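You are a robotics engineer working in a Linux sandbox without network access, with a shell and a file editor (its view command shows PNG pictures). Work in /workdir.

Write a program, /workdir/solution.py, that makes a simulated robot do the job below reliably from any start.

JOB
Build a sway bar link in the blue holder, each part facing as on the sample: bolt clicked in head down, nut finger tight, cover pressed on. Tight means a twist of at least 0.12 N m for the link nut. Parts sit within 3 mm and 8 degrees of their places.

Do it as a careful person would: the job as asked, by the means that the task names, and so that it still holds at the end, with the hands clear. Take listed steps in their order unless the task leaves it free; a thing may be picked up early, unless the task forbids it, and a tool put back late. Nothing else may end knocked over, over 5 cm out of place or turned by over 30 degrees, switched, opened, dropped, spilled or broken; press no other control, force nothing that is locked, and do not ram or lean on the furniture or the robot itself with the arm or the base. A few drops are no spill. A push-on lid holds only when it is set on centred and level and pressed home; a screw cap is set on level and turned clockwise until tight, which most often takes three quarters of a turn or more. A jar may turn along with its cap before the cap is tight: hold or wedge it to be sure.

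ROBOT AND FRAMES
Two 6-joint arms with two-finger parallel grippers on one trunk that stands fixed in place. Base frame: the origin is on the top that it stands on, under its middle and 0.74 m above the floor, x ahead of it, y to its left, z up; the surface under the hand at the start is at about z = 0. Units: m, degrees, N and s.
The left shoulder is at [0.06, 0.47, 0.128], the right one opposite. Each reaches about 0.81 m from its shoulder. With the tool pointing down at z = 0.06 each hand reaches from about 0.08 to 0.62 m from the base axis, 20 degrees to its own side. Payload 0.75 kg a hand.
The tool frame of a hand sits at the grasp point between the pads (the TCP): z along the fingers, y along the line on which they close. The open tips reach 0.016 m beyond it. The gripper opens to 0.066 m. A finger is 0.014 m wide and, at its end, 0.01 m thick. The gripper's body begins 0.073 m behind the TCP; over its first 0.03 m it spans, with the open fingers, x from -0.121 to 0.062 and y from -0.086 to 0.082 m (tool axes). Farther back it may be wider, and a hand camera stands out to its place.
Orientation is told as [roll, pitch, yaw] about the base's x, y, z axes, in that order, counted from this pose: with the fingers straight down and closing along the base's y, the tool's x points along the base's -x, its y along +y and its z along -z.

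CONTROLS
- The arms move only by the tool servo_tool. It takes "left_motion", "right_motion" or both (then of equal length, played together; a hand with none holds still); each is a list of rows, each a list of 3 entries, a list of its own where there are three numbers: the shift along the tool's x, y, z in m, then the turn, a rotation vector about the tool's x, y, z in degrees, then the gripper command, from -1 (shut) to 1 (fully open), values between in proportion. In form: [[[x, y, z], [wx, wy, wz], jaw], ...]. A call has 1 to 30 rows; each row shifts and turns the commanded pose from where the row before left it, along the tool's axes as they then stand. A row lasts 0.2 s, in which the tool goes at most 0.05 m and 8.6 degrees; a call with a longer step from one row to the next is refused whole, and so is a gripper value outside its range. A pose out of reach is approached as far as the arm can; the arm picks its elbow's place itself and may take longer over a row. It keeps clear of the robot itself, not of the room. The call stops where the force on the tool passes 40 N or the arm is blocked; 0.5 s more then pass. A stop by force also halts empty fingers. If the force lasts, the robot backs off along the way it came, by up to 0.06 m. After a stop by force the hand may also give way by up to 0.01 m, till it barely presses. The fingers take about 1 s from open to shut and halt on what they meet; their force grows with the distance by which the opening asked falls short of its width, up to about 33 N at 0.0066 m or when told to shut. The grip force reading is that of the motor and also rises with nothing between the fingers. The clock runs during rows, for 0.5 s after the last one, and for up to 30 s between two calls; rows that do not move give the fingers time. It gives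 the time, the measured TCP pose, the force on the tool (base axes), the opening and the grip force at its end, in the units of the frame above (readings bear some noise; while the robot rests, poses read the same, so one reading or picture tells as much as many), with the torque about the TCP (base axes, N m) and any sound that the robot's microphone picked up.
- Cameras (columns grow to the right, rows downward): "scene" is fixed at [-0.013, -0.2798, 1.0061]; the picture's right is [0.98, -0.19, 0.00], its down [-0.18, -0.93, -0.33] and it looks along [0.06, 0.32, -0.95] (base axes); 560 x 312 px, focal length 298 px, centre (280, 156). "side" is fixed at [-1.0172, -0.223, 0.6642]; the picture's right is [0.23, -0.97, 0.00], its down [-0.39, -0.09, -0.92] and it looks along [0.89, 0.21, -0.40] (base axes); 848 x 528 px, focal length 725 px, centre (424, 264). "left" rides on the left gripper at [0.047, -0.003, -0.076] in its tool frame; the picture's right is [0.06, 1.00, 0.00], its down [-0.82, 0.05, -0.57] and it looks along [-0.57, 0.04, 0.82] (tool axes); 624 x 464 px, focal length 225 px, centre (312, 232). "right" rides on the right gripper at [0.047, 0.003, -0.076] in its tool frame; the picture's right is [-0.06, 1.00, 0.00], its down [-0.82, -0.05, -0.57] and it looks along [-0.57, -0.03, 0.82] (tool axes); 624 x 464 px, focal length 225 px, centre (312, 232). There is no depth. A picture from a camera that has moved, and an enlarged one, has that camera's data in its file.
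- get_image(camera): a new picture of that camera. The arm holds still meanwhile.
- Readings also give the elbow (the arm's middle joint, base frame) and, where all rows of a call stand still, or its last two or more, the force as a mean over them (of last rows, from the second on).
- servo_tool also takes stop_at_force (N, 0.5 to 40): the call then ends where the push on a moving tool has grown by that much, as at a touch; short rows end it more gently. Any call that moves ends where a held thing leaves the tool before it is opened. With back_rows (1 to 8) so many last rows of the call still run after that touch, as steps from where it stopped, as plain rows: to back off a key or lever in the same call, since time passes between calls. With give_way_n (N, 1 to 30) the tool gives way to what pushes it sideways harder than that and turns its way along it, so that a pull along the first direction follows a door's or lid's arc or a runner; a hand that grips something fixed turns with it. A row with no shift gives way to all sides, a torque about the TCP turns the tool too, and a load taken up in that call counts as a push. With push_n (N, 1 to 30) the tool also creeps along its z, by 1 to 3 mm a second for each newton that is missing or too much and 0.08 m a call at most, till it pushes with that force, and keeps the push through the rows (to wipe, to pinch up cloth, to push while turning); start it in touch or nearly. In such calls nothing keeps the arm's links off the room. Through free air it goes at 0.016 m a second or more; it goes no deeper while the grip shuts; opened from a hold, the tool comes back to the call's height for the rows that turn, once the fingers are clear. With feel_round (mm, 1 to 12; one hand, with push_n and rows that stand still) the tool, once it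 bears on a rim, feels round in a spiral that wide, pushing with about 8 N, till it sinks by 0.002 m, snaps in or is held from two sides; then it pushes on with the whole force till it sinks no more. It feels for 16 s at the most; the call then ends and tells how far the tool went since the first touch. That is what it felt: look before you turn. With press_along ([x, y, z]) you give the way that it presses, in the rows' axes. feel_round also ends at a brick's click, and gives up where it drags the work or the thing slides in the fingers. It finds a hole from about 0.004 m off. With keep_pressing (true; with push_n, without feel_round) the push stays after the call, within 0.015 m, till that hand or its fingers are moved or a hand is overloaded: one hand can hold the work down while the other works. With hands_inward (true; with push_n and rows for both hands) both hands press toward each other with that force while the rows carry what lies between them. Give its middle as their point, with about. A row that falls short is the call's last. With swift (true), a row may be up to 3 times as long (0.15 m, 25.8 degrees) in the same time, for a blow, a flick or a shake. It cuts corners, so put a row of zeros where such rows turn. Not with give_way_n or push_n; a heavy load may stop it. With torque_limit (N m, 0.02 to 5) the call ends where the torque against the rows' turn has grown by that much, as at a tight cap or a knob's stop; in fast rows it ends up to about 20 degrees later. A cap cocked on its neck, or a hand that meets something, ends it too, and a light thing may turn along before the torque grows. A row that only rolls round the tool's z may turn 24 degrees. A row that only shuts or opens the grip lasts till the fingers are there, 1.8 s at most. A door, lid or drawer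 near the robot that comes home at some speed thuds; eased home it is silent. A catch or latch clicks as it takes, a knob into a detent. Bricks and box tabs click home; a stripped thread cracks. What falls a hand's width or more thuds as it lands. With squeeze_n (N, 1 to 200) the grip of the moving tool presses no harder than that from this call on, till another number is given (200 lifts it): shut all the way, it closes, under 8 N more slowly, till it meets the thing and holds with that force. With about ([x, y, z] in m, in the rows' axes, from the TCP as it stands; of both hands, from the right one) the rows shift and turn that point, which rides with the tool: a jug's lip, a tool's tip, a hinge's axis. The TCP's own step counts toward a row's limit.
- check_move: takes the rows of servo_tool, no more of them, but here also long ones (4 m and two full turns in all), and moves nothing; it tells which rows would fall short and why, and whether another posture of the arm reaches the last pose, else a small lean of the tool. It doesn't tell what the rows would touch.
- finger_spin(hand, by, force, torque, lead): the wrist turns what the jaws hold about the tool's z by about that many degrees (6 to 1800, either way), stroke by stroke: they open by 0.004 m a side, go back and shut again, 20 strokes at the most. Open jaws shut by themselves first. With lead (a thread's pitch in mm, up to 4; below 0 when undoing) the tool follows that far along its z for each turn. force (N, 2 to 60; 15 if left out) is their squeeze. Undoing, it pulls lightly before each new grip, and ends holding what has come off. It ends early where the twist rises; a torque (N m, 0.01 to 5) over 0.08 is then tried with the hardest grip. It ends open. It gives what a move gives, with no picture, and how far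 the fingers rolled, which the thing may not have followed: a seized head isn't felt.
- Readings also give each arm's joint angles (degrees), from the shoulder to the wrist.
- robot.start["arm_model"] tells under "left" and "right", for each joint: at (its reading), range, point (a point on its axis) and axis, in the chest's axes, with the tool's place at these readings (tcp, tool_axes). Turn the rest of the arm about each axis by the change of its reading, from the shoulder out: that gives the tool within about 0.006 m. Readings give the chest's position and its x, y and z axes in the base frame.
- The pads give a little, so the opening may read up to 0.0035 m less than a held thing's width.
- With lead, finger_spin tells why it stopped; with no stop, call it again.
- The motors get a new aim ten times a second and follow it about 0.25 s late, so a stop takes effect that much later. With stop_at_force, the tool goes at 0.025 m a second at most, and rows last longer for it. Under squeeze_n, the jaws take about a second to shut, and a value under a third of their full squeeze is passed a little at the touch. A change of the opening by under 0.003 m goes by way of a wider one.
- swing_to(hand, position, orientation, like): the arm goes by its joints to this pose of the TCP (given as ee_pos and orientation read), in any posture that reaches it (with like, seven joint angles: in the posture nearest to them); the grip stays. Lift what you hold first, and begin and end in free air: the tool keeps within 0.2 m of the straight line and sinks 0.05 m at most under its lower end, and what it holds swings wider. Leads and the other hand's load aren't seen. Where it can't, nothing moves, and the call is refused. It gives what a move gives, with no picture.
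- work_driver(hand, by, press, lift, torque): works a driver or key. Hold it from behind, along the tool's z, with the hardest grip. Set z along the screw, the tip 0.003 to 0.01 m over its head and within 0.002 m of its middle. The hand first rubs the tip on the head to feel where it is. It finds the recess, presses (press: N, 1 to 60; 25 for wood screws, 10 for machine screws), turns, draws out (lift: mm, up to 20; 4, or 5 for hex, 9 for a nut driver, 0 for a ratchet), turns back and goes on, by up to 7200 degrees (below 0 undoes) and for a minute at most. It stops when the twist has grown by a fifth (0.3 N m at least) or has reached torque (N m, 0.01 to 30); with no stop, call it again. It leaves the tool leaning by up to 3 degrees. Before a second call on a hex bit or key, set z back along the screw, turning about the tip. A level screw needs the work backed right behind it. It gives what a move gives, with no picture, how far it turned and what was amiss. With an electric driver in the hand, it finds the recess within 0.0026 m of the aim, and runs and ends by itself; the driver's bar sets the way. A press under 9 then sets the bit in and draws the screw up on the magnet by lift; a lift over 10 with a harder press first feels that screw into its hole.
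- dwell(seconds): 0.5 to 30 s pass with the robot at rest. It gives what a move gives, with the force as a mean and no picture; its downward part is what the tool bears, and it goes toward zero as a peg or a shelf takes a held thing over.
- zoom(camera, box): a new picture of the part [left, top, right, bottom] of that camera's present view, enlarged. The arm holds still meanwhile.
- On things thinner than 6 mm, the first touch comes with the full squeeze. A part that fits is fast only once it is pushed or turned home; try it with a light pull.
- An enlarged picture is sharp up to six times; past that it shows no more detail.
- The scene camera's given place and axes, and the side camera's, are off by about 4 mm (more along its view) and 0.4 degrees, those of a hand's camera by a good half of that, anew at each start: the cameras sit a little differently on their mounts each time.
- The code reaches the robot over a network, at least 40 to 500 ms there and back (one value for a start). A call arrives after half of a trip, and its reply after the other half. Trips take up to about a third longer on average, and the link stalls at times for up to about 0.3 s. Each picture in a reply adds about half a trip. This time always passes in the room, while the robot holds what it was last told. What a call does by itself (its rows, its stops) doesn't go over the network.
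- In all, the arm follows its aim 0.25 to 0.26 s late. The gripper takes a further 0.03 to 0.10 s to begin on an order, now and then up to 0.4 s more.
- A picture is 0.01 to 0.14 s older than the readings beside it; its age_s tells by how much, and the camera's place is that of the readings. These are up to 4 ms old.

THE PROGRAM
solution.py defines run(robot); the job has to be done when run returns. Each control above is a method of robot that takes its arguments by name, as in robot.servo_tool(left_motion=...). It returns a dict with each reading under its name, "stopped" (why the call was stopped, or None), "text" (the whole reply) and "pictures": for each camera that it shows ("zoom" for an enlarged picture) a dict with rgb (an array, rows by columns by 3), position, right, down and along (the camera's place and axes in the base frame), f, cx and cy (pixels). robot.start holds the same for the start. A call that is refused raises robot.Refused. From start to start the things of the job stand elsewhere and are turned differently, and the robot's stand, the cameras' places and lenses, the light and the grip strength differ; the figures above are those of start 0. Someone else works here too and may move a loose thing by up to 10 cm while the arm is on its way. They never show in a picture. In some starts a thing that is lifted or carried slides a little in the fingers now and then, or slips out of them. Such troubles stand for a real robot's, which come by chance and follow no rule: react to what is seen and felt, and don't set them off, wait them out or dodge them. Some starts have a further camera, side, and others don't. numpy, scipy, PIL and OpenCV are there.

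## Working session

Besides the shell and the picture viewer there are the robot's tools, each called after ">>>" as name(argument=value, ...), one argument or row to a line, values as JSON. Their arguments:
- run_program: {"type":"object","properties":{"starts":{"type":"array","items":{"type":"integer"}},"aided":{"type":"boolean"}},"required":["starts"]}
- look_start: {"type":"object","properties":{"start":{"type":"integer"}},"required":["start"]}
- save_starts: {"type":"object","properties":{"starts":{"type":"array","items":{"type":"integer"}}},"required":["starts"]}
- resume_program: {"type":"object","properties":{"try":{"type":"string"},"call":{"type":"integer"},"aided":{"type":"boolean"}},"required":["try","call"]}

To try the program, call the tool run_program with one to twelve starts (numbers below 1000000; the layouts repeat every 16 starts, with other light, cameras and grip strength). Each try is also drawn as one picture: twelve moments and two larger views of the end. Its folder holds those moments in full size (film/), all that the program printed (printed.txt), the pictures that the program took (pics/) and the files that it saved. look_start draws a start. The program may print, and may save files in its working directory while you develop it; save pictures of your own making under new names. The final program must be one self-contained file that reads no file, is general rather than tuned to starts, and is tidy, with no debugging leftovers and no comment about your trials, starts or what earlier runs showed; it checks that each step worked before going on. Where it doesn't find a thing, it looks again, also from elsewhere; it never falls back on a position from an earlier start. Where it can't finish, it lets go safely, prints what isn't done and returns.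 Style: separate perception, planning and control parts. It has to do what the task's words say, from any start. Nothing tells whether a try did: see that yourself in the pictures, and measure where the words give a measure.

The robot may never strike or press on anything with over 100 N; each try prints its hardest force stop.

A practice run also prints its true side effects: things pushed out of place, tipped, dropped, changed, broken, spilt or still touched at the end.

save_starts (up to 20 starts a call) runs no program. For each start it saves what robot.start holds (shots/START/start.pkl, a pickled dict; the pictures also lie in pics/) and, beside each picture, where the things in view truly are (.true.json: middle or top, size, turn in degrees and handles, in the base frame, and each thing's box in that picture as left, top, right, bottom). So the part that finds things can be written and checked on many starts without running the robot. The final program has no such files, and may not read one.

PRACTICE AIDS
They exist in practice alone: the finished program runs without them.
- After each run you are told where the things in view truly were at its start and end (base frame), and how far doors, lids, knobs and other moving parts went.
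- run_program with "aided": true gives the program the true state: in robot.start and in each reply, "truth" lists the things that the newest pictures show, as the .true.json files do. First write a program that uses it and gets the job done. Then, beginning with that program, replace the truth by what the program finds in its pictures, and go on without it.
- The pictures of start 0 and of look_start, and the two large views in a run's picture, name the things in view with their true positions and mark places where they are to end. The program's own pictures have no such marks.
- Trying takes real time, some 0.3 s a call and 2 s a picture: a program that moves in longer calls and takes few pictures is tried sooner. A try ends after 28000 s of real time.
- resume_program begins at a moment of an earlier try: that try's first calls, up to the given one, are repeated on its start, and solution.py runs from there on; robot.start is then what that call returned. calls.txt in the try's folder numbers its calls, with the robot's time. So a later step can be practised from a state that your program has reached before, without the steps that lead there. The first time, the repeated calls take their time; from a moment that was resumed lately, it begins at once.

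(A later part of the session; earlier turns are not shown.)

```bash
cd /workdir; cat src/d_models.py src/i_scene.py src/g_detect.py
```

```text
# ======================================================================
# Perception: the things of the job (sizes in mm, z along each part's axis)
# ======================================================================

def bore(radius, low, high):
    pocket = post(radius, low, high)
    pocket.solid = cv2.dilate(pocket.solid.astype(np.uint8), np.ones((5, 5))).astype(bool)
    return pocket


def peg(at, top):
    return Lathe([(0, 9), (7.5, 9), (7.5, 19), (4, 19), (4, top), (0, top)], at)


WASHER_SHAPE = Shape([Lathe([(5.37, -3.5), (12.39, -3.5), (16.34, 0.52), (16.34, 3.46), (15.08, 3.46), (12.08, -1.52),
                             (5.37, -1.52)])])
BUSHING_SHAPE = Shape([Lathe([(6.52, -10.2), (10.43, -10.2), (12.94, -6.1), (13.86, -2.6), (13.86, 4.74), (13.09, 5.67),
                              (8.89, 5.67), (8.89, 9.66), (8.44, 10.16), (6.25, 10.16), (5.2, 8.2), (5.2, -8.2)],
                             crease=48 * DEG)])
SPACER_SHAPE = Shape([Lathe([(5.39, -27.5), (7.56, -27.5), (8.02, -26.9), (8.02, 26.9), (7.56, 27.5), (5.39, 27.5)])])
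COVER_SHAPE = Shape([Lathe([(10.5, -8.4), (12.91, -8.4), (12.91, 6.95), (11.4, 8.4), (0, 8.4), (0, 6), (10.5, 6)])])
NUT_SHAPE = Shape([Prism(hexagon(17.08), -4, 4)], [bore(5.37, -4, 4)])
BOLT_SHAPE = Shape([Prism(hexagon(16.2), -82, -76.5), Prism(hexagon(16.2), -76.5, -75.6, hexagon(13.8)),
                    Lathe([(0, -75.6), (4.75, -75.6), (4.75, 53.4), (4.87, 53.5), (4.87, 80.73), (3.89, 82), (0, 82)])])
BOLT_END = Shape([Lathe([(0, -16.6), (4.87, -16.6), (4.87, 10.73), (3.89, 12), (0, 12)])])
BOLT_HEAD = Shape(BOLT_SHAPE.solids[:2] + [post(4.75, -75.6, -45)])
BOLT_TIP = Pose(None, (0, 0, 0.07))
HOLDER = Shape([Prism(rectangle(69.4, 109.4), 0, 7.7), post(12, 8, 29)]
               + [post(7, 8, 9.3, (0, y)) for y in (-42, 42)]
               + [Prism(hexagon(10, (0, y), 0), 9.3, 14) for y in (-42, 42)],
               [Prism(hexagon(17.1, turn=0), 23, 29, skin=-0.05 * MM)])
BOARD = Shape([Prism(rectangle(140, 210), 0, 9)])
BOLT_CUP = Shape([Lathe([(10, 9), (14, 9), (14, 34), (10, 34)], (-30, 65))])
BOLT_BOARD = Shape(BOARD.solids + BOLT_CUP.solids + [peg((-30, 0), 33), peg((35, -65), 25)])
NUT_BOARD = Shape(BOARD.solids + [peg((-30, 0), 25), post(8, 9, 11.5, (35, -65))])


class Kind:
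    """A kind of part: its shape and colour, and the (tilt in degrees, height in mm) at which it can lie."""

    def __init__(self, name, shape, colour, count, width, rests, two_ended=False):
        self.name, self.shape, self.colour, self.count = name, shape, colour, count
        self.width, self.rests, self.two_ended = width * MM, rests, two_ended
        self.radius, self.half = max(shape.high[:2]), shape.high[2]


WASHER = Kind("washer", WASHER_SHAPE, "gold", 4, 32, [(0, 3.5), (180, 3.3)])
BUSHING = Kind("bushing", BUSHING_SHAPE, "red", 4, 27, [(0, 10), (180, 10), (90, 13.5), (65, 13), (30, 14), (125, 14)])
SPACER = Kind("spacer", SPACER_SHAPE, "black", 1, 15, [(0, 27.5), (90, 7.5)], two_ended=True)
COVER = Kind("cover", COVER_SHAPE, "yellow", 1, 25, [(0, 8.5), (180, 8.3), (90, 12.5)])
NUT = Kind("nut", NUT_SHAPE, "steel", 1, 17, [(0, 4), (90, 8.5)], two_ended=True)
BOLT = Kind("bolt", BOLT_SHAPE, "steel", 1, 10, [(91, 6.5)])
KINDS = (BUSHING, COVER, SPACER, WASHER, NUT, BOLT)
FLIPPED = rot_y(np.pi)
FIXTURES = {"holder": HOLDER, "bolt board": BOLT_BOARD, "nut board": NUT_BOARD}
SHARED_PEGS = [(BUSHING, Pose(FLIPPED, (0.035, 0.065, 0.029))), (WASHER, Pose(None, (0.035, 0, 0.0225))),
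               (WASHER, Pose(FLIPPED, (-0.03, -0.065, 0.018)))]
PEGGED = {"bolt board": SHARED_PEGS + [(BOLT, Pose(None, (-0.03, 0.065, 0.091)))],
          "nut board": SHARED_PEGS + [(NUT, Pose(None, (-0.03, 0.065, 0.023)))], "holder": []}
STUDS = {"holder": [(0, 0, 12, 29), (0, 42, 7, 14), (0, -42, 7, 14)],
         "bolt board": [(-30, 65, 14, 34), (35, 65, 6, 33), (35, 0, 6, 26), (-30, -65, 6, 26), (-30, 0, 7, 33), (35, -65, 7, 25)],
         "nut board": [(-30, 65, 6, 26), (35, 65, 6, 33), (35, 0, 6, 26), (-30, -65, 6, 26), (-30, 0, 7, 25), (35, -65, 8, 12)]}
SAMPLE = Shape([Prism(rectangle(84, 84), 0, 22), post(20, 22, 192)])
POLE = Shape([Prism(hexagon(38), 95, 600, hexagon(38, (-184, 0))), post(52, 0, 50), post(42, 50, 85), post(30, 85, 112)])
ARM_FOOT = Shape([post(112, 0, 20), post(66, 20, 200), Prism(np.array(rectangle(140, 104)) - (135, 0), 0, 72)])
TIP_X, TIP_Z = 2.4 * MM, 16.7 * MM


def fingertips(width):
    """The outline that the hand's camera shows of its two fingertips, in the tool's frame."""
    outline = np.array([(12.9, 8.9, -5.3), (7.6, 1.85, 16.7), (7.6, 0, 16.7), (-2.8, 0, 16.7), (-8.1, 1.55, -5.3)])
    return Shape([Wire((outline + [0, width / MM / 2, 0]) * [1, sign, 1]) for sign in (-1, 1)])


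def fingers(width):
    """A shape that holds both fingers, in the tool's frame."""
    def section(sign, x_low, x_high, y_low, y_high):
        corners = [(x_high, y_low), (x_high, y_high), (x_low, y_high), (x_low, y_low)]
        return [(x, sign * (y + width / MM / 2)) for x, y in corners][::sign]
    return Shape([Prism(section(sign, -25.5, 30.5, 5.8, 34), -73, 17.2, section(sign, -3.2, 8.0, -0.4, 2.4))
                  for sign in (-1, 1)])


# ======================================================================
# Perception: what is known of the things on the table
# ======================================================================

class Part:
    def __init__(self, kind, pose, doubt, peg=None):
        self.kind, self.pose, self.doubt, self.peg = kind, pose, doubt, peg
        self.examined, self.misses = peg is not None, 0

    @property
    def balls(self):
        return part_balls(self.kind, self.pose)

    def blocks(self):
        if self.kind is BOLT:
            return [Block(self.pose, (5 * MM, BOLT.half), self.doubt, "bolt"),
                    Block(self.pose * Pose(None, (0, 0, 3.2 * MM - BOLT.half)), (9.3 * MM, 3.2 * MM), self.doubt, "head")]
        return [Block(self.pose, (self.kind.radius, self.kind.half), self.doubt, self.kind.name)]


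class Scene:
    """The fixtures, the parts that wait, the parts that are mounted, and whatever else is in the way."""

    def __init__(self, calibration):
        self.calibration = calibration
        self.fixtures, self.emptied = set(), set()
        self.sample, self.clutter = None, []
        self.table = np.zeros(PLAN.shape[:2], bool)
        self.parts, self.stack = [], []

    def fixture(self, name):
        return self.calibration.landmark(name)

    def waiting(self, kind):
        return [part for part in self.parts if part.kind is kind]

    def lacks(self, kind):
        return len(self.waiting(kind)) + sum(part.kind is kind for part in self.stack) < kind.count

    def floor(self, point):
        """The height of the table or plate under a point."""
        for name in self.fixtures:
            if (np.abs(self.fixture(name).inv(point)[:2]) < FIXTURES[name].high[:2]).all():
                return 8 * MM if name == "holder" else 9 * MM
        return 0.0

    def on_table(self, point, margin=0.0):
        cell = np.round((point[:2] - PLAN[0, 0]) / CELL).astype(int)
        low, high = cell - int(margin / CELL), cell + int(margin / CELL) + 1
        return (low >= 0).all() and (high <= self.table.shape).all() and self.table[low[0]:high[0], low[1]:high[1]].all()

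    def fixed_blocks(self):
        blocks = ROBOT_BLOCKS + OUTSKIRTS + [Block(pose, half, 2 * MM, "clutter") for pose, half in self.clutter]
        if self.sample is not None:
            blocks += [column(self.sample, 0.058, 0, 0.022, 0, "sample"), column(self.sample, 0.018, 0, 0.19, 6 * MM, "sample")]
        for name in self.fixtures:
            pose, half = self.fixture(name), FIXTURES[name].high[:2]
            blocks.append(Block(pose, np.r_[half, self.floor(pose.p)], 0, name))
            blocks += [column(pose(np.array([x, y, 0]) * MM), r * MM, 0, top * MM, 0, "peg") for x, y, r, top in STUDS[name]]
        return blocks

    def blocks(self, but=()):
        return [TABLE] + self.fixed_blocks() + [b for part in self.parts + self.stack if part not in but for b in part.blocks()]

    def masks(self, view):
        """The view's colours, with the robot's own fixed parts blanked out."""
        view.blind |= silhouette(view, POLE, Pose())
        for shoulder in SHOULDER.values():
            view.blind |= silhouette(view, ARM_FOOT, Pose(None, flat(shoulder)))
        return colour_masks(view)

    def note_fixtures(self, view):
        masks = self.masks(view)
        fits = find_boards(view, masks) if not self.fixtures >= {"bolt board", "nut board"} else {}
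        if "holder" not in self.fixtures:
            fits["holder"] = find_holder(view, masks)
        for name, fit in fits.items():
            if fit and fit.score > 0.33 and name not in self.fixtures:
                self.calibration.place_landmark(name, fit.pose)
                if self.calibration.learn(view, fit, name):
                    self.fixtures.add(name)

    def note_surroundings(self, view):
        masks = self.masks(view)
        seen = cv2.findNonZero((self.table | find_table(view, masks)).astype(np.uint8))
        if seen is not None:
            self.table = cv2.fillConvexPoly(np.zeros(self.table.shape, np.uint8), cv2.convexHull(seen), 1) > 0
        sample = find_sample(view, masks, [self.fixture(name) for name in self.fixtures - {"holder"}])
        if sample is not None:
            self.sample = sample
        for pose, half in find_clutter(view, masks, self.table):
            known = [box for box in self.clutter if norm(box[0].p - pose.p) < 0.03]
            if self.floor(pose.p) == 0 and all(norm(half) > 0.9 * norm(box[1]) for box in known):
                self.clutter = [box for box in self.clutter if not any(box is k for k in known)] + [(pose, half)]

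    def expect_pegged_parts(self):
        self.parts = [part for part in self.parts if part.peg is None]
        for name in self.fixtures:
            self.parts += [Part(kind, self.fixture(name) * place, 1.5 * MM, (name, k))
                           for k, (kind, place) in enumerate(PEGGED[name]) if (name, k) not in self.emptied]

    def forget(self, part):
        self.parts.remove(part)
        self.emptied.add(part.peg)

    def note_parts(self, view, kinds=KINDS):
        """Bring the list of waiting parts up to date with a view."""
        masks = self.masks(view)
        background = masks["table"] | masks["wood"] | masks["blue"]
        taken = np.zeros_like(view.blind) if self.sample is None else silhouette(view, SAMPLE, Pose(None, self.sample))
        for part in self.stack:
            taken |= silhouette(view, part.kind.shape, part.pose)
        taken = cv2.dilate(taken.astype(np.uint8), disc(3)) > 0
        for kind in kinds:
            plain = kind in (BUSHING, COVER, SPACER)
            for part in self.waiting(kind) if plain else []:
                outline = silhouette(view, kind.shape, part.pose)
                if outline.any() and view.shows(part.pose.p, 8) and background[outline].mean() > 0.8:
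                    self.forget(part)
            if plain or self.lacks(kind):
                self.note_kind(view, masks[kind.colour] & ~taken, kind)

    def likely_poses(self, view, kind, pixel, way):
        pegs = [self.fixture(name) * place for name in self.fixtures for own, place in PEGGED[name] if own is kind]
        pegs = [pose for pose in pegs if norm(view.at_height(pixel, pose.p[2]) - pose.p) < 5 * MM]
        return pegs + resting_poses(view, kind, pixel, self.floor, way)

    def study(self, view, part):
        """Fit a part in a close view, whichever way it lies."""
        kind, expected = part.kind, view.pixels(part.pose.p)
        hiders = [hidden_by(other.kind.shape, other.pose) for other in self.parts
                  if other is not part and norm(other.pose.p - part.pose.p) < 0.06]
        found = blobs(view, colour_masks(view)[kind.colour], kind)
        pixel, way = min(found, key=lambda blob: norm(blob[0] - expected), default=(expected, None))
        poses = self.likely_poses(view, kind, pixel, way) + slide_to_edges(view, kind.shape, part.pose, 8 * MM, hiders)
        return best_fit(view, kind, poses, hiders, height=6 * MM)

    def note_kind(self, view, mask, kind):
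        solid, found = [block for block in self.fixed_blocks() if block.name not in FIXTURES], []
        for pixel, way in blobs(view, mask, kind):
            point = view.at_height(pixel, 0.02)
            misses = [(norm(view.pixels(part.pose.p) - pixel) * view.pixel_size(part.pose.p), part) for part in self.parts]
            if not self.on_table(point) or any(miss < (5 if part.kind is kind else 10) * MM for miss, part in misses):
                continue
            poses = self.likely_poses(view, kind, pixel, way)
            if max(colour_match(view, mask, kind.shape, pose) for pose in poses[:2]) < 0.25:
                continue
            fit = best_fit(view, kind, poses, height=2 * MM)
            match = colour_match(view, mask, kind.shape, fit.pose)
            note('   seen', kind.name, fit.pose.p * 1000, fit.pose.axis, round(fit.score, 2), round(match, 2))
            if fit.score > 0.33 and match > 0.4 and min(block.distance(fit.pose.p) for block in solid) > 0:
                found.append((fit.score + match, fit.pose))
        for _, pose in sorted(found, key=lambda x: -x[0])[:kind.count]:
            twin = [part for part in self.waiting(kind) if norm(part.pose.p - pose.p) < 0.8 * kind.width]
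            if not any(norm(part.pose.p - pose.p) < 4 * MM for part in twin):
                for part in twin:
                    self.forget(part)
                self.parts.append(Part(kind, pose, 3 * MM))


# ======================================================================
# Perception: finding things in a view
# ======================================================================

TABLE_COLOUR = np.array([0.28, 0.47, 0.53], np.float32)
CELL = 2 * MM
PLAN = np.stack(np.meshgrid(np.arange(-0.25, 0.45, CELL), np.arange(-0.45, 0.45, CELL), indexing="ij"), -1)


def disc(radius):
    return cv2.getStructuringElement(cv2.MORPH_ELLIPSE, (2 * int(max(radius, 1)) + 1,) * 2)


def silhouette(view, shape, pose):
    mask = np.zeros(view.blind.shape, np.uint8)
    for solid in shape.solids:
        points = pose(solid.edges(pose.inv(view.pose.p), 10 * MM)[0])
        points = points[view.pose.inv(points)[:, 2] > 0.03]
        if len(points) > 2:
            cv2.fillConvexPoly(mask, cv2.convexHull(np.clip(view.pixels(points), -2e4, 2e4).astype(np.int32)), 1)
    return mask > 0


def colour_masks(view):
    """Which pixels have the colours of the table and of the things on it, once the table's is made the usual one."""
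    smooth = cv2.GaussianBlur(view.rgb.astype(np.float32), (0, 0), 0.7)
    red, green, blue = cv2.split(smooth)
    teal = (green > 1.15 * red + 3) & (blue > 1.1 * red + 3) & (blue < 1.33 * green) & ~view.blind
    table = np.median(smooth[teal], axis=0) if teal.sum() > 500 else 255 * TABLE_COLOUR
    hue, strength, value = cv2.split(cv2.cvtColor(smooth * (TABLE_COLOUR / table), cv2.COLOR_RGB2HSV))
    masks = {"table": (np.abs(hue - 193) < 11) & (strength > 0.3) & (value > 0.2),
             "blue": (hue > 205) & (hue < 238) & (strength > 0.26) & (value > 0.3),
             "wood": (hue > 26) & (hue < 46) & (strength > 0.27) & (strength < 0.6),
             "red": ((hue < 15) | (hue > 340)) & (strength > 0.45) & (value > 0.12),
             "yellow": (hue > 42) & (hue < 60) & (strength > 0.6) & (value > 0.45),
             "gold": (hue < 85) & ((hue > 45) & (strength > 0.33) | (hue > 35) & (strength > 0.56)),
             "black": (value < 0.35) & ((strength < 0.33) | (value < 0.2)),
             "steel": (strength < 0.22) & (value > 0.3),
             "pale": (strength < 0.3) & (value > 0.6)}
    return {name: mask & ~view.blind for name, mask in masks.items()}


def colour_match(view, mask, shape, pose):
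    """How well a mask fills a shape's outline and leaves the border around it empty, 1 at best."""
    inside = silhouette(view, shape, pose)
    border = (cv2.dilate(inside.astype(np.uint8), disc(4 * MM / view.pixel_size(pose.p))) > 0) & ~inside & ~view.blind
    inside &= ~view.blind
    return float(mask[inside].mean() - 0.7 * mask[border].mean()) if inside.any() and border.any() else 0.0


def from_above(view, mask, z):
    """A mask of the picture as it falls on the plan of the table, for things at a height."""
    points = np.dstack([PLAN, np.full(PLAN.shape[:2], z)])
    uv = (view.pixels(points) - 0.5).astype(np.float32)
    return cv2.remap(mask.astype(np.float32), uv[..., 0], uv[..., 1], cv2.INTER_LINEAR)


def best_slabs(own, table, shape, count):
    """Poses at which a rectangular plate best covers its own colour with the table around it."""
    half = shape.high[:2] / CELL
    span = np.arange(-int(norm(half)) - 8, int(norm(half)) + 9)
    cells = np.stack(np.meshgrid(span, span, indexing="ij"), -1)
    best, best_yaw = np.full(own.shape, -9.0), np.zeros(own.shape)
    for yaw in np.arange(0, 180, 5) * DEG:
        beyond = (np.abs(cells @ rot_z(yaw)[:2, :2]) - half).max(-1)
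        inside, ring = beyond < 0, (beyond > 1) & (beyond < 7)
        kernel = (inside / inside.sum() - 0.7 * ring / ring.sum()).astype(np.float32)
        score = cv2.filter2D(own - table, -1, kernel, borderType=cv2.BORDER_CONSTANT)
        best_yaw[score > best], best = yaw, np.maximum(best, score)
    found = []
    for _ in range(count):
        cell = np.unravel_index(best.argmax(), best.shape)
        if best[cell] > 0.75:
            found.append(Pose(rot_z(best_yaw[cell]), np.r_[PLAN[cell], 0]))
        best[np.linalg.norm(PLAN - PLAN[cell], axis=-1) < 2 * min(shape.high[:2])] = -9
    return found


def fit_flat(view, shape, pose, reach=8 * MM):
    """Fit a shape that stands level at a known height."""
    loose = view.source in SIDES
    return locate(view, shape, pose, spread((0.02, 0.02, 0.01 if loose else 0.002), (2 if loose else 0.3) * DEG, 5 * DEG),
                  reach, keep=2)


def find_holder(view, masks):
    slabs = best_slabs(from_above(view, masks["blue"], 0.008), from_above(view, masks["table"], 0), HOLDER, 3)
    return max((fit_flat(view, HOLDER, pose) for pose in slabs), key=lambda fit: fit.score, default=None)


def find_boards(view, masks):
    """Fits of the parts boards by name; what stands on the pegs tells which is which, and which way round."""
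    def pegs_match(pose):
        return sum(colour_match(view, masks[kind.colour], kind.shape, pose * place) for kind, place in SHARED_PEGS)

    def own_score(name, pose):
        shape, place = (BOLT_CUP, Pose()) if name == "bolt board" else (NUT.shape, PEGGED[name][-1][1])
        return fit_edges(view, shape, pose * place, spread(0.7 * MM, 0.5 * DEG), (1.5, 1.2)).score

    found = {}
    for slab in best_slabs(from_above(view, masks["wood"], 0.009), from_above(view, masks["table"], 0), BOARD, 2):
        slab = fit_flat(view, BOARD, slab).pose
        pose = max((slab, slab * Pose(rot_z(np.pi))), key=pegs_match)
        site = pose * PEGGED["nut board"][-1][1]
        if view.shows(site.p) and pegs_match(pose) > 0.6:
            nut = colour_match(view, masks["steel"], NUT.shape, site)
            name = "nut board" if own_score("nut board", pose) + nut > own_score("bolt board", pose) + 0.25 else "bolt board"
            fit = fit_edges(view, FIXTURES[name], pose, spread(2 * MM, 0.5 * DEG), (2, 1.2))
            if fit.score > 0.3:
                found[name] = fit
    return found


def find_sample(view, masks, boards):
    """The sample's foot: a wooden square under a column with red bushings and a yellow cover."""
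    def share(mask, z, radius):
        kernel = disc(radius / CELL).astype(np.float32)
        return cv2.filter2D(from_above(view, mask, z), -1, kernel / kernel.sum())
    wood = masks["wood"].copy()
    for board in boards:
        wood &= ~silhouette(view, BOARD, board)
    foot = share(wood | masks["red"] | masks["gold"], 0.02, 0.038) - share(masks["table"], 0.02, 0.038)
    stack = sum(share(masks[colour], z, 0.008) for colour, z in (("red", 0.05), ("red", 0.15), ("yellow", 0.18)))
    score = foot + 0.4 * stack + 0.3 * share(masks["table"], 0, 0.08)
    cell = np.unravel_index(score.argmax(), score.shape)
    return np.r_[PLAN[cell], 0] if foot[cell] > 0.45 and stack[cell] > 0.8 else None


def find_table(view, masks):
    """Cells of the plan that the view shows to be the table's top."""
    return cv2.morphologyEx((from_above(view, masks["table"], 0) > 0.5).astype(np.uint8), cv2.MORPH_OPEN, disc(3)) > 0


def find_clutter(view, masks, table):
    """Boxes around pale things on the table that have no part in the job, such as the sign."""
    pale = ((from_above(view, masks["pale"], 0.02) > 0.5) & table).astype(np.uint8)
    pale = cv2.morphologyEx(cv2.morphologyEx(pale, cv2.MORPH_CLOSE, disc(4)), cv2.MORPH_OPEN, disc(5))
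    boxes = []
    for outline in cv2.findContours(pale, cv2.RETR_EXTERNAL, cv2.CHAIN_APPROX_SIMPLE)[0]:
        middle, size, turn = cv2.minAreaRect(outline[:, 0, ::-1].astype(np.float32))
        middle = PLAN[0, 0] + np.array(middle) * CELL
        if norm(middle) > 0.08 and max(size) * CELL > 0.05:
            boxes.append((Pose(rot_z(turn * DEG), np.r_[middle, 0.024]), np.r_[np.array(size) * CELL / 2 + 3 * MM, 0.024]))
    return boxes


def blobs(view, mask, kind):
    """(pixel, way across the table) of patches of a mask that are about as large as a part."""
    ground = view.at_height(view.size / 2, 0) if view.ray(view.size / 2)[2] < -0.3 else view.pose(0.3 * UP)
    scale = view.pixel_size(ground)
    mask = cv2.morphologyEx(mask.astype(np.uint8), cv2.MORPH_CLOSE, disc(1.5 * MM / scale))
    if kind is SPACER:
        mask &= 1 - cv2.dilate(cv2.morphologyEx(mask, cv2.MORPH_OPEN, disc(0.018 / scale)), disc(2 * MM / scale))
    mask = cv2.morphologyEx(mask, cv2.MORPH_OPEN, disc((3 if kind is SPACER else 0.7) * MM / scale))
    found = []
    for outline in cv2.findContours(mask, cv2.RETR_EXTERNAL, cv2.CHAIN_APPROX_SIMPLE)[0]:
        middle, size, turn = cv2.minAreaRect(outline)
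        point = view.at_height(middle, 0.015)
        extent = np.array(size) * view.pixel_size(point)
        if view.ray(middle)[2] < -0.2 and 0.45 * kind.width < extent.min() and extent.max() < 1.6 * kind.shape.size:
            along = heading(turn * DEG + (size[1] > size[0]) * np.pi / 2)[:2]
            found.append((np.array(middle) + 0.5, unit(view.at_height(middle + 3 * along, 0.015) - point)))
    return found


def resting_poses(view, kind, pixel, floor, way=None):
    """The ways that a part seen at a pixel may lie; floor gives the height of what is under a point."""
    poses = []
    for tilt, height in kind.rests:
        point = view.at_height(pixel, height * MM)
        point = view.at_height(pixel, height * MM + floor(point))
        if tilt % 180 == 0:
            ways = [heading(0)]
        elif way is not None and kind.half > 2 * kind.radius:
            ways = [way] if kind.two_ended else [way, -way]
        else:
            ways = [heading(a * DEG) for a in range(0, 180 if kind.two_ended else 360, 45)]
        poses += [pose_along(np.cos(tilt * DEG) * UP + np.sin(tilt * DEG) * w, point) for w in ways]
    return [pose * Pose(rot_z(a * DEG)) for pose in poses for a in ((0, 20, 40) if kind is NUT else (0,))]


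def fit_held(view, shape, pose):
    """Fit a part that the fingers hold, near a pose."""
    prior = spread(3 * MM, (1 if shape is BOLT_END else 5) * DEG, 20 * DEG, pose.axis)
    starts = [pose * Pose(rot_z(a * DEG)) for a in ((0, 20, -20) if shape is NUT.shape else (0,))]
    return best_of(locate(view, shape, start, prior, 4 * MM, keep=2) for start in starts)


def fit_head(view, pose, reach):
    """Fit the bolt to an enlarged picture of its head, with its other end staying where the pose has it."""
    pivot, head = pose(BOLT_TIP.p), -0.079 * UP
    prior = pinned(pivot, pose, 0.1 * MM) + spread(0.01, 3 * DEG, 20 * DEG, pose.axis)
    shank = [lambda points, eye: pose.inv(points)[:, 2] > -0.062]

    def swung(start, place):
        R = turn_onto(start(head) - pivot, place - pivot)
        return fit_edges(view, BOLT_HEAD, Pose(R @ start.R, pivot + R @ (start.p - pivot)), prior, (2, 1.5, 1.2), shank)

    turned = [pose * Pose(rot_z(a * DEG)) for a in range(-30, 30, 8)]
    rough = best_of(swung(start, slid(head)) for start in turned
                    for slid in slide_to_edges(view, BOLT_HEAD, start, reach, shank, keep=2)).pose
    across = unit(np.cross(view.pose.R[:, 0], pose.axis))
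    fit_head.all = [swung(rough, rough(head) + shift * MM * across) for shift in np.arange(-2.8, 3, 0.4)]  #D
    return best_of(swung(rough, rough(head) + shift * MM * across) for shift in np.arange(-2.8, 3, 0.4))


def best_fit(view, kind, poses, hiders=(), height=4 * MM, tilt=12 * DEG):
    """The best fit of a part from several first guesses."""
    def refine(pose, anchor, scatters):
        prior = spread((0.01, 0.01, height), tilt, 20 * DEG, anchor.axis)
        return fit_edges(view, kind.shape, pose, prior, scatters, hiders, anchor)
    rough = max(3.0, 1.5 * MM / view.pixel_size(poses[0].p))
    first = sorted(((refine(pose, pose, (rough, 0.6 * rough, 2)), pose) for pose in poses), key=lambda x: -x[0].score)
    fits = [refine(fit.pose, anchor, (0.6 * rough, 0.4 * rough + 1, 2, 1.5, 1.2)) for fit, anchor in first[:5]]
    best_fit.all = fits  #D
    return best_of(fits)
```

```bash
cd /workdir; cat src/c_fit.py src/f_eyes.py src/e_calib.py
```

```text
# ======================================================================
# Perception: pictures, and fitting a model's edges to them
# ======================================================================

class View:
    """A picture with its lens and the pose that its camera is believed to have."""

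    def __init__(self, picture, source=None):
        self.source, self.q = source, None
        self.rgb = np.ascontiguousarray(picture["rgb"])
        self.f = float(picture["f"])
        self.centre = np.array([picture["cx"], picture["cy"]], float)
        self.size = np.array(self.rgb.shape[1::-1])
        axes = np.array([picture["right"], picture["down"], picture["along"]], float).T
        self.told = Pose(Rotation.from_matrix(axes).as_matrix(), picture["position"])
        self.pose = self.told
        self.blind = np.zeros(self.rgb.shape[:2], bool)
        self.tone = np.sqrt(self.rgb.astype(np.float32) + 6)
        self.blurred = {}

    def pixels(self, points):
        q = self.pose.inv(points)
        return self.centre + self.f * q[..., :2] / np.maximum(q[..., 2:], 1e-3)

    def ray(self, pixel):
        pixel = np.asarray(pixel, float)
        return np.concatenate([(pixel - self.centre) / self.f, np.ones_like(pixel[..., :1])], -1) @ self.pose.R.T

    def at_height(self, pixel, z):
        way = self.ray(pixel)
        return self.pose.p + way * (z - self.pose.p[2]) / way[..., 2:]

    def pixel_size(self, point):
        return max(self.pose.inv(point)[2], 0.02) / self.f

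    def shows(self, points, margin=2):
        uv = self.pixels(points)
        ok = (uv > margin).all(-1) & (uv < self.size - margin).all(-1)
        ij = np.clip(uv, 0, self.size - 1).astype(int)
        return ok & ~self.blind[ij[..., 1], ij[..., 0]]

    def sample(self, uv, blur):
        if blur not in self.blurred:
            self.blurred[blur] = cv2.GaussianBlur(self.tone, (0, 0), blur)
        uv = (uv - 0.5).astype(np.float32)
        return cv2.remap(self.blurred[blur], uv[..., 0], uv[..., 1], cv2.INTER_LINEAR,
                         borderMode=cv2.BORDER_REPLICATE)


class Fit:
    """A fitted pose in the base frame and in the camera's, the share of edges that were found, and how firm it is."""

    def __init__(self, view, pose, score=0.0, information=None, count=0):
        self.pose, self.seen, self.score, self.count = pose, view.pose.inv * pose, score, count
        self.information = np.zeros((6, 6)) if information is None else information


def best_of(fits):
    return max(fits, key=lambda fit: fit.score)


def spread(shift, tilt, spin=None, axis=UP):
    """The information matrix of a pose that is known to so many m and radians."""
    information = np.zeros((6, 6))
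    information[:3, :3] = np.diag(1 / np.broadcast_to(shift, 3) ** 2)
    along = np.outer(axis, axis)
    information[3:, 3:] = (np.eye(3) - along) / tilt ** 2 + along / (spin or tilt) ** 2
    return information


def pinned(point, pose, shift):
    """The information matrix of a pose of which one point is known to so many m."""
    slope = np.c_[np.eye(3), -np.cross(np.eye(3), point - pose.p)]
    return slope.T @ slope / shift ** 2


def visible_edges(view, shape, pose, hiders=(), spacing=5):
    """Points on the edges that the view shows of a shape, with their pixels and normals there."""
    step = spacing * view.pixel_size(pose((shape.low + shape.high) / 2))
    points, tangents = shape.edges(pose.inv(view.pose.p), min(step, shape.size / 25))
    points, tangents = pose(points), tangents @ pose.R.T
    keep = view.shows(points)
    for hider in hiders:
        keep &= ~hider(points, view.pose.p)
    points, tangents = points[keep], tangents[keep]
    uv = view.pixels(points)
    along = view.pixels(points + 1e-4 * tangents) - uv
    length = np.maximum(np.linalg.norm(along, axis=1), 1e-9)
    keep = np.diff(np.cumsum(np.minimum(1.3 * length / length.max(initial=1e-9), 1)).astype(int), prepend=0) > 0
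    return points[keep], uv[keep], (np.c_[-along[:, 1], along[:, 0]] / length[:, None])[keep]


def hidden_by(shape, pose):
    """A test of which points a shape at a pose hides from an eye."""
    def test(points, eye):
        if len(points) == 0:
            return np.zeros(0, bool)
        local, eye = pose.inv(points), pose.inv(eye)
        way = eye - local
        way /= np.linalg.norm(way, axis=1)[:, None]
        nearest = (((shape.low + shape.high) / 2 - local) * way).sum(1)
        march = nearest[:, None] + np.linspace(-0.5, 0.5, 60) * shape.size
        return (shape.inside(local[:, None] + march[..., None] * way[:, None]) & (march > 0.3 * MM)).any(1)
    return test


def edge_strength(view, uv, normals, reach, stride=1.0):
    """How strongly the picture changes across each edge point, at offsets along its normal."""
    offsets = np.arange(-reach - 1, reach + 2) * stride
    line = uv[:, None] + offsets[:, None] * normals[:, None]
    side = 1.5 * np.c_[normals[:, 1], -normals[:, 0]][:, None]
    blur = 0.7 if stride < 1.5 else 1.5
    middle, left, right = (view.sample(line + k * side, blur) for k in (0, -1, 1))
    profile = (middle + left + right) / 3
    across = np.linalg.norm(profile[:, 2:] - profile[:, :-2], axis=2) / 2
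    along = np.linalg.norm(left - right, axis=2)[:, 1:-1] / 3 * stride
    return offsets[1:-1], np.maximum(across - 0.7 * along, 0)


def find_edges(view, uv, normals, scatter):
    """For each edge point the offset of the likeliest edge along its normal, and a weight of 0 to 1."""
    stride = max(1.0, scatter / 5)
    offsets, strength = edge_strength(view, uv, normals, int(2.5 * scatter / stride) + 2, stride)
    before, here, after = strength[:, :-2], strength[:, 1:-1], strength[:, 2:]
    peak = (here >= before) & (here > after)
    clear = np.maximum(here - 0.5 * np.median(strength, axis=1)[:, None], 0)
    worth = peak * clear / (clear + EDGE_CONTRAST)
    best = (worth * np.exp(-0.5 * (offsets[1:-1] / (1.3 * scatter)) ** 2)).argmax(1)
    rows = np.arange(len(uv))
    a, b, c = before[rows, best], here[rows, best], after[rows, best]
    fine = np.clip(0.5 * (a - c) / np.minimum(a - 2 * b + c, -1e-6), -0.5, 0.5)
    return offsets[1:-1][best] + fine * stride, worth[rows, best]


EDGE_CONTRAST = 0.2


def edge_jacobian(view, points, normals, origin):
    """Pixels by which edge points move along their normals for a step of the pose about origin."""
    q = view.pose.inv(points)
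    slope = np.c_[normals, -(normals * q[:, :2]).sum(1) / q[:, 2]] * view.f / q[:, 2:]
    slope = slope @ view.pose.R.T
    return np.c_[slope, np.cross(points - origin, slope)]


def fit_edges(view, shape, pose, prior, scatters=(6, 4, 2.5, 1.5, 1.2), hiders=(), anchor=None):
    """Refine a pose until the shape's edges lie on the picture's; prior ties it to the anchor."""
    anchor = anchor or pose
    information, score, points = np.zeros((6, 6)), 0.0, []
    for scatter in scatters:
        points, uv, normals = visible_edges(view, shape, pose, hiders)
        if len(points) < 12:
            return Fit(view, pose)
        found, worth = find_edges(view, uv, normals, scatter)
        jacobian = edge_jacobian(view, points, normals, pose.p)
        drift, step = pose.minus(anchor), np.zeros(6)
        noise = max(0.35, 0.25 * scatter) ** 2 * max(1.0, len(points) / 30)
        for _ in range(6):
            miss = found - jacobian @ step
            weight = worth / (1 + (miss / (0.6 * scatter)) ** 2) ** 2
            information = jacobian.T @ (jacobian * weight[:, None]) / noise
            step = np.linalg.solve(information + prior, jacobian.T @ (weight * found) / noise - prior @ drift)
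        pose = pose.nudged(step)
        score = float(np.mean(worth * np.exp(-0.5 * (found - jacobian @ step) ** 2)))
    return Fit(view, pose, score, information, len(points))


def slide_to_edges(view, shape, pose, reach, hiders=(), keep=3):
    """The best places for a shape when it is slid across the picture by up to reach (m)."""
    points, uv, normals = visible_edges(view, shape, pose, hiders, spacing=7)
    if len(points) < 12:
        return [pose]
    middle = points.mean(0)
    scale = view.pixel_size(middle)
    shrink = float(np.clip(shape.size / scale / 130, 1, 4))
    small = cv2.resize(view.tone, None, fx=1 / shrink, fy=1 / shrink, interpolation=cv2.INTER_AREA)
    small = cv2.GaussianBlur(small, (0, 0), 0.7)
    gx, gy = (cv2.Sobel(small, cv2.CV_32F, *d) / 8 for d in ((1, 0), (0, 1)))
    span = int(reach / scale / shrink) + 1
    total = np.zeros((2 * span + 1, 2 * span + 1), np.float32)
    sector = np.round(np.arctan2(normals[:, 1], normals[:, 0]) / (np.pi / 8)).astype(int) % 8
    for k in np.unique(sector):
        c, s = np.cos(k * np.pi / 8), np.sin(k * np.pi / 8)
        across = np.linalg.norm(gx * c + gy * s, axis=2) - np.linalg.norm(gy * c - gx * s, axis=2)
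        across = np.maximum(across, 0)
        layer = cv2.GaussianBlur(across / (across + 1.5 * EDGE_CONTRAST), (0, 0), 1.0)
        layer = np.pad(layer.astype(np.float32), span + 1)
        for u, v in (uv[sector == k] / shrink).astype(int) + 1:
            total += layer[v:v + 2 * span + 1, u:u + 2 * span + 1]
    peaks = np.argwhere(total == cv2.dilate(total, np.ones((5, 5))))
    peaks = peaks[np.argsort(-total[peaks[:, 0], peaks[:, 1]])][:keep]
    return [pose.moved(view.pose.R[:, :2] @ (peak[::-1] - span) * shrink * scale) for peak in peaks]


def locate(view, shape, pose, prior, reach, hiders=(), keep=3, shakes=()):
    """Search within reach of a pose and return the best fit; shakes are steps that may free it of false edges."""
    def worth(fit):
        return fit.score * np.sqrt(fit.count)
    best = max((fit_edges(view, shape, start, prior, hiders=hiders)
                for start in slide_to_edges(view, shape, pose, reach, hiders, keep)), key=worth)
    for step in shakes:
        best = max(best, fit_edges(view, shape, best.pose.nudged(step), prior, hiders=hiders), key=worth)
    return best


def depth_shakes(view, pose, share=0.025):
    return [np.r_[sign * share * (pose.p - view.pose.p), 0, 0, 0] for sign in (1, -1)]


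def turn_shakes(angle):
    return [sign * angle * np.eye(6)[k] for k in (3, 4, 5) for sign in (1, -1)]


# ======================================================================
# Perception: taking pictures
# ======================================================================

def corners(shape, pose):
    return pose(np.array(np.meshgrid(*zip(shape.low, shape.high))).reshape(3, -1).T)


class Eyes:
    """Takes pictures and gives them their cameras' true poses."""

    def __init__(self, link, calibration, hands):
        self.link, self.calibration, self.hands = link, calibration, hands
        self.lenses = {name: View(link.start["pictures"][name], name) for name in (*SIDES, "scene")}

    def lens(self, camera):
        """The camera's whole view as it is placed now, for telling what it would show."""
        view = self.lenses[camera]
        view.q = self.hands[camera].q if camera in SIDES else None
        view.pose = self.calibration.camera(view)
        return self.masked(view)

    def masked(self, view):
        if view.source in SIDES:
            tool, mask = self.calibration.tool(view.source, view.q), np.zeros(view.blind.shape, np.uint8)
            for finger in fingers(self.hands[view.source].width).solids:
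                outline = view.pixels(tool([a + share * (b - a) for a, b in finger.lines[:4] for share in (0.1, 1)]))
                cv2.fillConvexPoly(mask, cv2.convexHull(outline.astype(np.int32)), 1)
            view.blind = cv2.dilate(mask, np.ones((5, 5))) > 0
        return view

    def whole(self, camera):
        picture = self.link("get_image", camera=camera)["pictures"][camera]
        return self.masked(self.calibration.adopt(View(picture, camera)))

    def enlarged(self, camera, box):
        picture = self.link("zoom", camera=camera, box=[int(round(x)) for x in box])["pictures"]["zoom"]
        return self.masked(self.calibration.adopt(View(picture, camera)))

    def at(self, camera, points, margin):
        """An enlarged picture that holds the points, with a margin (m) around them."""
        lens = self.lens(camera)
        uv = np.clip(lens.pixels(points), 0, lens.size)
        extent = np.ptp(uv, axis=0) + 2 * margin / lens.pixel_size(np.mean(points, axis=0))
        half = np.clip((extent / lens.size).max(), 1 / 6, 1) * lens.size / 2
        middle = np.clip((uv.min(0) + uv.max(0)) / 2, half, lens.size - half)
        return self.enlarged(camera, np.r_[middle - half, middle + half])

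    def mosaic(self, camera, points, detail):
        """Enlarged pictures, joined to one that holds the points at so many m a pixel."""
        lens = self.whole(camera)
        gain = float(np.clip(lens.pixel_size(np.mean(points, axis=0)) / detail, 1, 6))
        uv = np.clip(lens.pixels(points), 0, lens.size)
        low, high, tile = np.floor(uv.min(0)), np.ceil(uv.max(0)), np.round(lens.size / gain)
        wanted = np.zeros(lens.size[::-1], np.uint8)
        cv2.fillConvexPoly(wanted, cv2.convexHull(uv.astype(np.int32)), 1)
        canvas = np.zeros((*np.round((high - low) * gain).astype(int)[::-1], 3), np.uint8)
        filled, centre = np.zeros(canvas.shape[:2], bool), (lens.centre - low) * gain
        for top in np.arange(low[1], high[1] - 2, tile[1] - 1):
            used = np.flatnonzero(wanted[int(top):int(top + tile[1])].any(0))
            for left in np.arange(used[0], used[-1] - 2, tile[0] - 1):
                corner = np.minimum((left, top), lens.size - tile)
                view = self.enlarged(camera, np.r_[corner, corner + tile])
                scale = lens.f * gain / view.f
                warp = np.c_[np.eye(2) * scale, centre - 0.5 - scale * (view.centre - 0.5)]
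                covered = cv2.warpAffine(np.ones(view.blind.shape, np.float32), warp, canvas.shape[1::-1]) > 0.99
                (u0, v0), (u1, v1) = corner.astype(int), (corner + tile).astype(int)
                exposure = lens.rgb[v0:v1, u0:u1].mean((0, 1)) / np.maximum(view.rgb.mean((0, 1)), 1)
                even = np.clip(view.rgb * exposure, 0, 255).astype(np.uint8)
                canvas[covered] = cv2.warpAffine(even, warp, canvas.shape[1::-1])[covered]
                filled |= covered
        told = lens.told
        view = View(dict(rgb=canvas, f=lens.f * gain, cx=centre[0], cy=centre[1], position=told.p,
                         right=told.R[:, 0], down=told.R[:, 1], along=told.R[:, 2]), camera)
        self.masked(self.calibration.adopt(view)).blind |= ~filled
        return view


# ======================================================================
# Perception: where the hands and cameras truly are, learnt from the pictures
# ======================================================================

class Unknown:
    """Some numbers that are to be estimated, with a first guess and how far it may be off."""

    def __init__(self, span, sigma, guess):
        self.span, self.sigma = span, np.array(sigma, float)
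        self.guess = np.zeros(len(sigma)) + guess
        self.value = self.guess.copy()


class Sighting:
    """A pose that a camera saw: a fixture's, or without a place that of the camera's own fingertips."""

    def __init__(self, view, fit, place, noise):
        self.source, self.q, self.told, self.place = view.source, view.q, view.told, place
        self.seen, self.score = fit.seen, fit.score
        self.weight = np.linalg.cholesky(np.linalg.inv(noise)).T


def standing(place):
    x, y, yaw = place.value
    return Pose(rot_z(yaw), (x, y, 0))


class Calibration:
    """Joint offsets, camera mounts and the fixtures' places, fitted to all sightings so far."""

    GATE = 6.0

    def __init__(self, start):
        self.unknowns, self.sightings, self.places, self.cover = [], [], {}, np.zeros((0, 0))
        self.told_mount = {side: told_pose(start, side).inv * View(start["pictures"][side]).told for side in SIDES}
        self.offsets = {side: self.unknown([1.6 * DEG] * 6) for side in SIDES}
        self.mounts = {side: self.unknown([4 * MM] * 3 + [0.25 * DEG] * 3) for side in SIDES}
        self.mounts["scene"] = self.unknown([6 * MM] * 3 + [0.5 * DEG] * 3)

    def unknown(self, sigma, guess=0.0):
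        self.unknowns.append(Unknown(np.arange(len(sigma)) + len(self.cover), sigma, guess))
        self.cover = block_diag(self.cover, np.diag(np.square(sigma)))
        return self.unknowns[-1]

    def slip(self, side):
        """True less read joint angles."""
        return self.offsets[side].value

    def tool(self, side, q):
        return tool_at(side, q + self.slip(side))

    def mount(self, side):
        return self.told_mount[side].nudged(self.mounts[side].value)

    def camera(self, view):
        if view.source in SIDES:
            return self.tool(view.source, view.q) * self.mount(view.source)
        return view.told.nudged(self.mounts[view.source].value)

    def adopt(self, view):
        """Give a view its camera's true pose."""
        if view.source in SIDES:
            view.q = joints_for(view.source, view.told * self.told_mount[view.source].inv)
        view.pose = self.camera(view)
        return view

    def landmark(self, name):
        return standing(self.places[name])

    def place_landmark(self, name, pose):
        self.places[name] = self.unknown([30 * MM, 30 * MM, 10 * DEG], (pose.p[0], pose.p[1], pose.yaw))

    def slope(self, function, source, place=None):
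        """A function's value, and its derivative by the unknowns of a camera and a place."""
        here = function()
        slope = np.zeros((len(here), len(self.cover)))
        for unknown in filter(None, (self.offsets.get(source), self.mounts[source], place)):
            for k, column in enumerate(unknown.span):
                unknown.value[k] += 1e-6
                slope[:, column] = (function() - here) / 1e-6
                unknown.value[k] -= 1e-6
        return here, slope

    def miss(self, sighting):
        def function():
            if sighting.place is None:
                return (self.mount(sighting.source) * sighting.seen).p
            return (self.camera(sighting) * sighting.seen).minus(standing(sighting.place))
        return self.slope(function, sighting.source, sighting.place)

    def doubt(self, view, name):
        """How far (m) a fixture may lie from where the view's camera expects it."""
        _, slope = self.slope(lambda: self.camera(view).inv(self.landmark(name).p), view.source, self.places[name])
        return float(np.sqrt(np.linalg.eigvalsh(slope @ self.cover @ slope.T)[-1]))

    def learn(self, view, fit, name=None):
        """Take in a fit of a fixture, or of the fingertips, unless it is at odds with all else."""
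        if name is None:
            noise = np.eye(3) * (0.3 * MM) ** 2
        else:
            ray = np.r_[fit.pose.p - view.pose.p, 0, 0, 0]
            scale, tilt = np.array((0.008, 1.0 * DEG) if name == "holder" else (0.003, 0.2 * DEG)) * max(1, 2.5 * norm(ray))
            noise = (np.linalg.inv(fit.information + spread(0.1, 1.0)) + np.outer(ray, ray) * scale ** 2
                     + np.linalg.inv(spread(0.35 * MM, tilt, 0.2 * DEG)))
        sighting = Sighting(view, fit, self.places.get(name), noise)
        miss, slope = self.miss(sighting)
        surprise = np.sqrt(miss @ np.linalg.solve(slope @ self.cover @ slope.T + noise, miss))
        self.last = (surprise, miss)  #D
        if surprise > self.GATE:
            poorer = [s for s in self.sightings if s.source == view.source and s.place is sighting.place
                      and s.score < fit.score - 0.1]
            self.sightings = [s for s in self.sightings if s not in poorer]
            if poorer:
                self.solve()
            return bool(poorer) and self.learn(view, fit, name)
        self.sightings.append(sighting)
        self.solve()
        view.pose = self.camera(view)
        return True

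    def solve(self):
        prior = np.concatenate([unknown.sigma for unknown in self.unknowns]) ** -2
        for turn in range(3):
            information = np.diag(prior)
            pull = prior * np.concatenate([unknown.guess - unknown.value for unknown in self.unknowns])
            for sighting in self.sightings:
                miss, slope = (sighting.weight @ x for x in self.miss(sighting))
                trust = 1.0 if turn == 0 and sighting is self.sightings[-1] else 1 / (1 + miss @ miss / 25)
                information = information + trust * slope.T @ slope
                pull -= trust * slope.T @ miss
            self.cover = np.linalg.inv(information)
            step = self.cover @ pull
            for unknown in self.unknowns:
                unknown.value += step[unknown.span]
```

```bash
cd /workdir; sed -n 1,200p runs/023_start33/notes.txt | grep -v nudge | cut -c1-200 | sed -n 45,110p; ls runs/023_start33 | head -80 | tr '\n' ' '
```

```text
[61] CHECKPOINT held bolt t=122
[63] fixture right holder doubt 0.8 score 0.56 True 1.4990482875936757 [ 0.25  0.37  0.09 -0.29  0.93 -0.15]
[64]    end 0.72 [ 3.32 -0.11  7.28]
[65] load 0.58 [-0.    0.05  0.02 -0.06 -0.   -0.01] [15.4  -0.03 76.25] [ -9.89  -0.07 -56.44]
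[66] boss 0.38 513 [ 0.13  0.31 -0.03]
[72] settled 6 [-0.   -0.22 -0.41] 0.14 [ 1.37 -0.23 -0.12]
[73] sunk [-0.13  0.48 -0.02]
[75]    end 0.71 [ 3.34 -0.11  7.25]
[76] load 0.6 [ 0.15  0.03 -0.02 -0.08  0.13 -0.3 ] [15.57  0.01 76.18] [-10.01  -0.1  -56.41]
[80] settled 4 [ 0.16 -0.04 -0.09] 0.17 [ 0.12 -0.21 -0.58]
[81] sunk [ 1.45  0.93 -0.28]
[83]    end 0.71 [ 3.33 -0.11  7.26]
[84] load 0.54 [ 0.02 -0.02  0.01 -0.01  0.01 -0.17] [15.59 -0.   76.19] [-10.02  -0.08 -56.41]
[87] settled 3 [ 0.07  0.2  -0.64] 0.35 [ 0.04  0.14 -0.62]
[88] sunk [ 0.46 -1.69 -5.18]
[89] HEARD heard: snap
[89] pressed [ 1.62 -2.24 -6.38]
[91] CHECKPOINT mounted bolt t=173
[91] TAKE washer ('bolt board', 1) right cost 0.6 clearance 7 bite 6.0 axis [ 0.11  0.13 -0.98]
[93] refit washer 0.78 [ 0.51 -0.75  1.83 -0.07 -0.14 -0.  ] [ 188.17 -176.18   24.33]
[95] refit washer 0.72 [ 0.46 -0.23  0.4   0.07 -0.04  0.  ] [ 188.63 -176.42   24.73]
[96] settled 1 [-0.21  0.73  1.01] 0.56 [ 0.28  0.24 -0.39]
[98] settled 1 [-0.38  0.54  0.68] 0.57 [ 0.32  0.43 -0.15]
[99] gripped 32.3 [-0.24  0.61 -0.66]
[101] load 0.7 [ 1.03 -0.04  0.24  0.27  0.07 -0.05] [ 2.8  -0.04 10.29] [ -9.94  -0.12 -56.43]
[101] OFFER right cost 0.6 [80.29 16.69 73.4  -0.17 79.91  0.31]
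[101] CHECKPOINT held washer t=189
[103] load 0.61 [ 0.05 -0.    0.03  0.17  0.22 -0.03] [ 2.85 -0.04 10.31] [-10.15   0.06 -56.39]
[104] tip 0.62 187 [  0.53   1.22 185.97] ray [ 0.15  0.48 -0.87]
[110] settled 5 [-0.27  0.03  0.26] 0.27 [ 0.23 -0.82 -0.38]
[111] sunk [ 0.33  1.26 -3.48]
[112] pressed [ 0.43  1.14 -3.89]
[113] pressed [ 0.42  1.27 -4.56]
[114] down [ 0.96  1.57 -4.91]
[118] SEATED washer 0.12 [ 4.14 -0.81 -0.51] [-0.04  2.04 57.26]
[118] CHECKPOINT mounted washer t=217
[122] examined bushing [ 18.33 306.61  10.08] [-0.02  0.02  1.  ] -> [ 23.7  298.58  15.49] [ 0.04 -0.02  1.  ] [(0.04, 3), (0.04, 65), (0.04, 7), (0.03, 127), (0.03, 89)]
[122] STUCK a bushing is not where it was seen
[134]    seen bushing [ 89.8  328.03  10.24] [-0.02  0.02  1.  ] 0.6 0.84
[134]    seen spacer [ 76.5  338.57  27.74] [-0.03  0.04  1.  ] 0.27 0.44
[134]    seen spacer [-72.18 210.88   6.53] [-0.02  0.99 -0.13] 0.51 0.39
[134]    seen spacer [-70.36 202.67  27.39] [-0.03  0.01  1.  ] 0.34 0.26
[134]    seen spacer [-22.07  53.39   7.43] [ 0.92  0.36 -0.14] 0.1 0.25
[134]    seen spacer [-48.13  51.58  27.45] [-0.02 -0.06  1.  ] 0.14 0.25
[134]    seen spacer [ 166.32 -108.34    7.61] [-0.24  0.97  0.02] 0.38 0.16
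[134]    seen spacer [ 131.46 -244.07   36.42] [ 0.02 -0.06  1.  ] 0.3 0.22
[136] examined bushing [ 89.8  328.03  10.24] [-0.02  0.02  1.  ] -> [ 89.86 328.58  11.88] [-0.  0.  1.] [(0.64, 0), (0.64, 0), (0.39, 176), (0.35, 129), (0.32, 120)]
[136] TAKE bushing None left cost 0.9 clearance 7 bite 7.0 axis [-0.06 -0.16 -0.98]
[138] refit bushing 0.62 [-0.02 -0.68 -0.11  0.14 -0.01 -0.  ] [ 89.84 327.91  11.78]
[140] refit bushing 0.62 [ 0.09 -0.25  0.04 -0.01 -0.01 -0.  ] [ 89.92 327.66  11.82]
[154] UNSETTLED [  2.67   1.2  -28.88] [-0.6   0.19 -0.52]
[175] UNSETTLED [-154.03  145.08 -480.63] [ 6.38 31.41 47.3 ]
[176] gripped 0.0 [-152.35 -368.92  337.63]
[177] STUCK a bushing is not where it was seen
[189]    seen bushing [ 89.76 328.05  10.19] [-0.01  0.01  1.  ] 0.59 0.84
[189]    seen spacer [ 77.45 339.28  27.48] [0.02 0.06 1.  ] 0.25 0.43
[189]    seen spacer [-72.21 210.88   6.83] [-0.03  0.99 -0.15] 0.52 0.39
[189]    seen spacer [-70.83 202.6   27.5 ] [-0.05 -0.    1.  ] 0.34 0.24
[189]    seen spacer [-22.14  53.43   7.43] [0.92 0.4  0.04] 0.09 0.24
[189]    seen spacer [-48.22  50.6   27.45] [-0.   -0.02  1.  ] 0.16 0.28
[189]    seen spacer [ 166.1  -108.6     7.57] [-0.15  0.99  0.03] 0.39 0.16
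[189]    seen spacer [ 131.67 -244.02   36.24] [ 0.04 -0.05  1.  ] 0.31 0.22
[191] examined bushing [ 89.76 328.05  10.19] [-0.01  0.01  1.  ] -> [ 89.8  328.46  12.05] [-0.  0.  1.] [(0.64, 0), (0.64, 0), (0.39, 177), (0.36, 129), (0.32, 121)]
[191] TAKE bushing None left cost 0.7 clearance 7 bite 7.0 axis [ 0.12 -0.13 -0.98]
[193] refit bushing 0.68 [-0.04 -0.66 -0.49 -0.14  0.1  -0.  ] [ 89.76 327.8   11.55]
[195] refit bushing 0.67 [-0.06 -0.15 -0.03 -0.03 -0.04 -0.  ] [ 89.7  327.66  11.53]
calls.txt ck_0051.pkl ck_0061.pkl ck_0091.pkl ck_0101.pkl ck_0118.pkl film film.png im_0005.png im_0006.png im_0007.png im_0008.png im_0009.png im_0010.png im_0011.png im_0012.png im_0013.png im_0014.png im_0016.png im_0018.png im_0020.png im_0021.png im_0023.png im_0025.png im_0027.png im_0029.png im_0030.png im_0034.png im_0036.png im_0038.png im_0039.png im_0041.png im_0043.png im_0045.png im_0047.png im_0049.png im_0050.png im_0051.png im_0053.png im_0055.png im_0060.png im_0061.png im_0063.png im_0064.png im_0065.png im_0066.png im_0075.png im_0076.png im_0083.png im_0084.png im_0093.png im_0095.png im_0101.png im_0103.png im_0104.png im_0118.png im_0122.png im_0126.png im_0127.png im_0128.png im_0129.png im_0130.png im_0131.png im_0132.png im_0133.png im_0134.png im_0136.png im_0138.png im_0140.png im_0181.png im_0182.png im_0183.png im_0184.png im_0185.png im_0186.png im_0187.png im_0188.png im_0189.png im_0191.png im_0193.png 
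```

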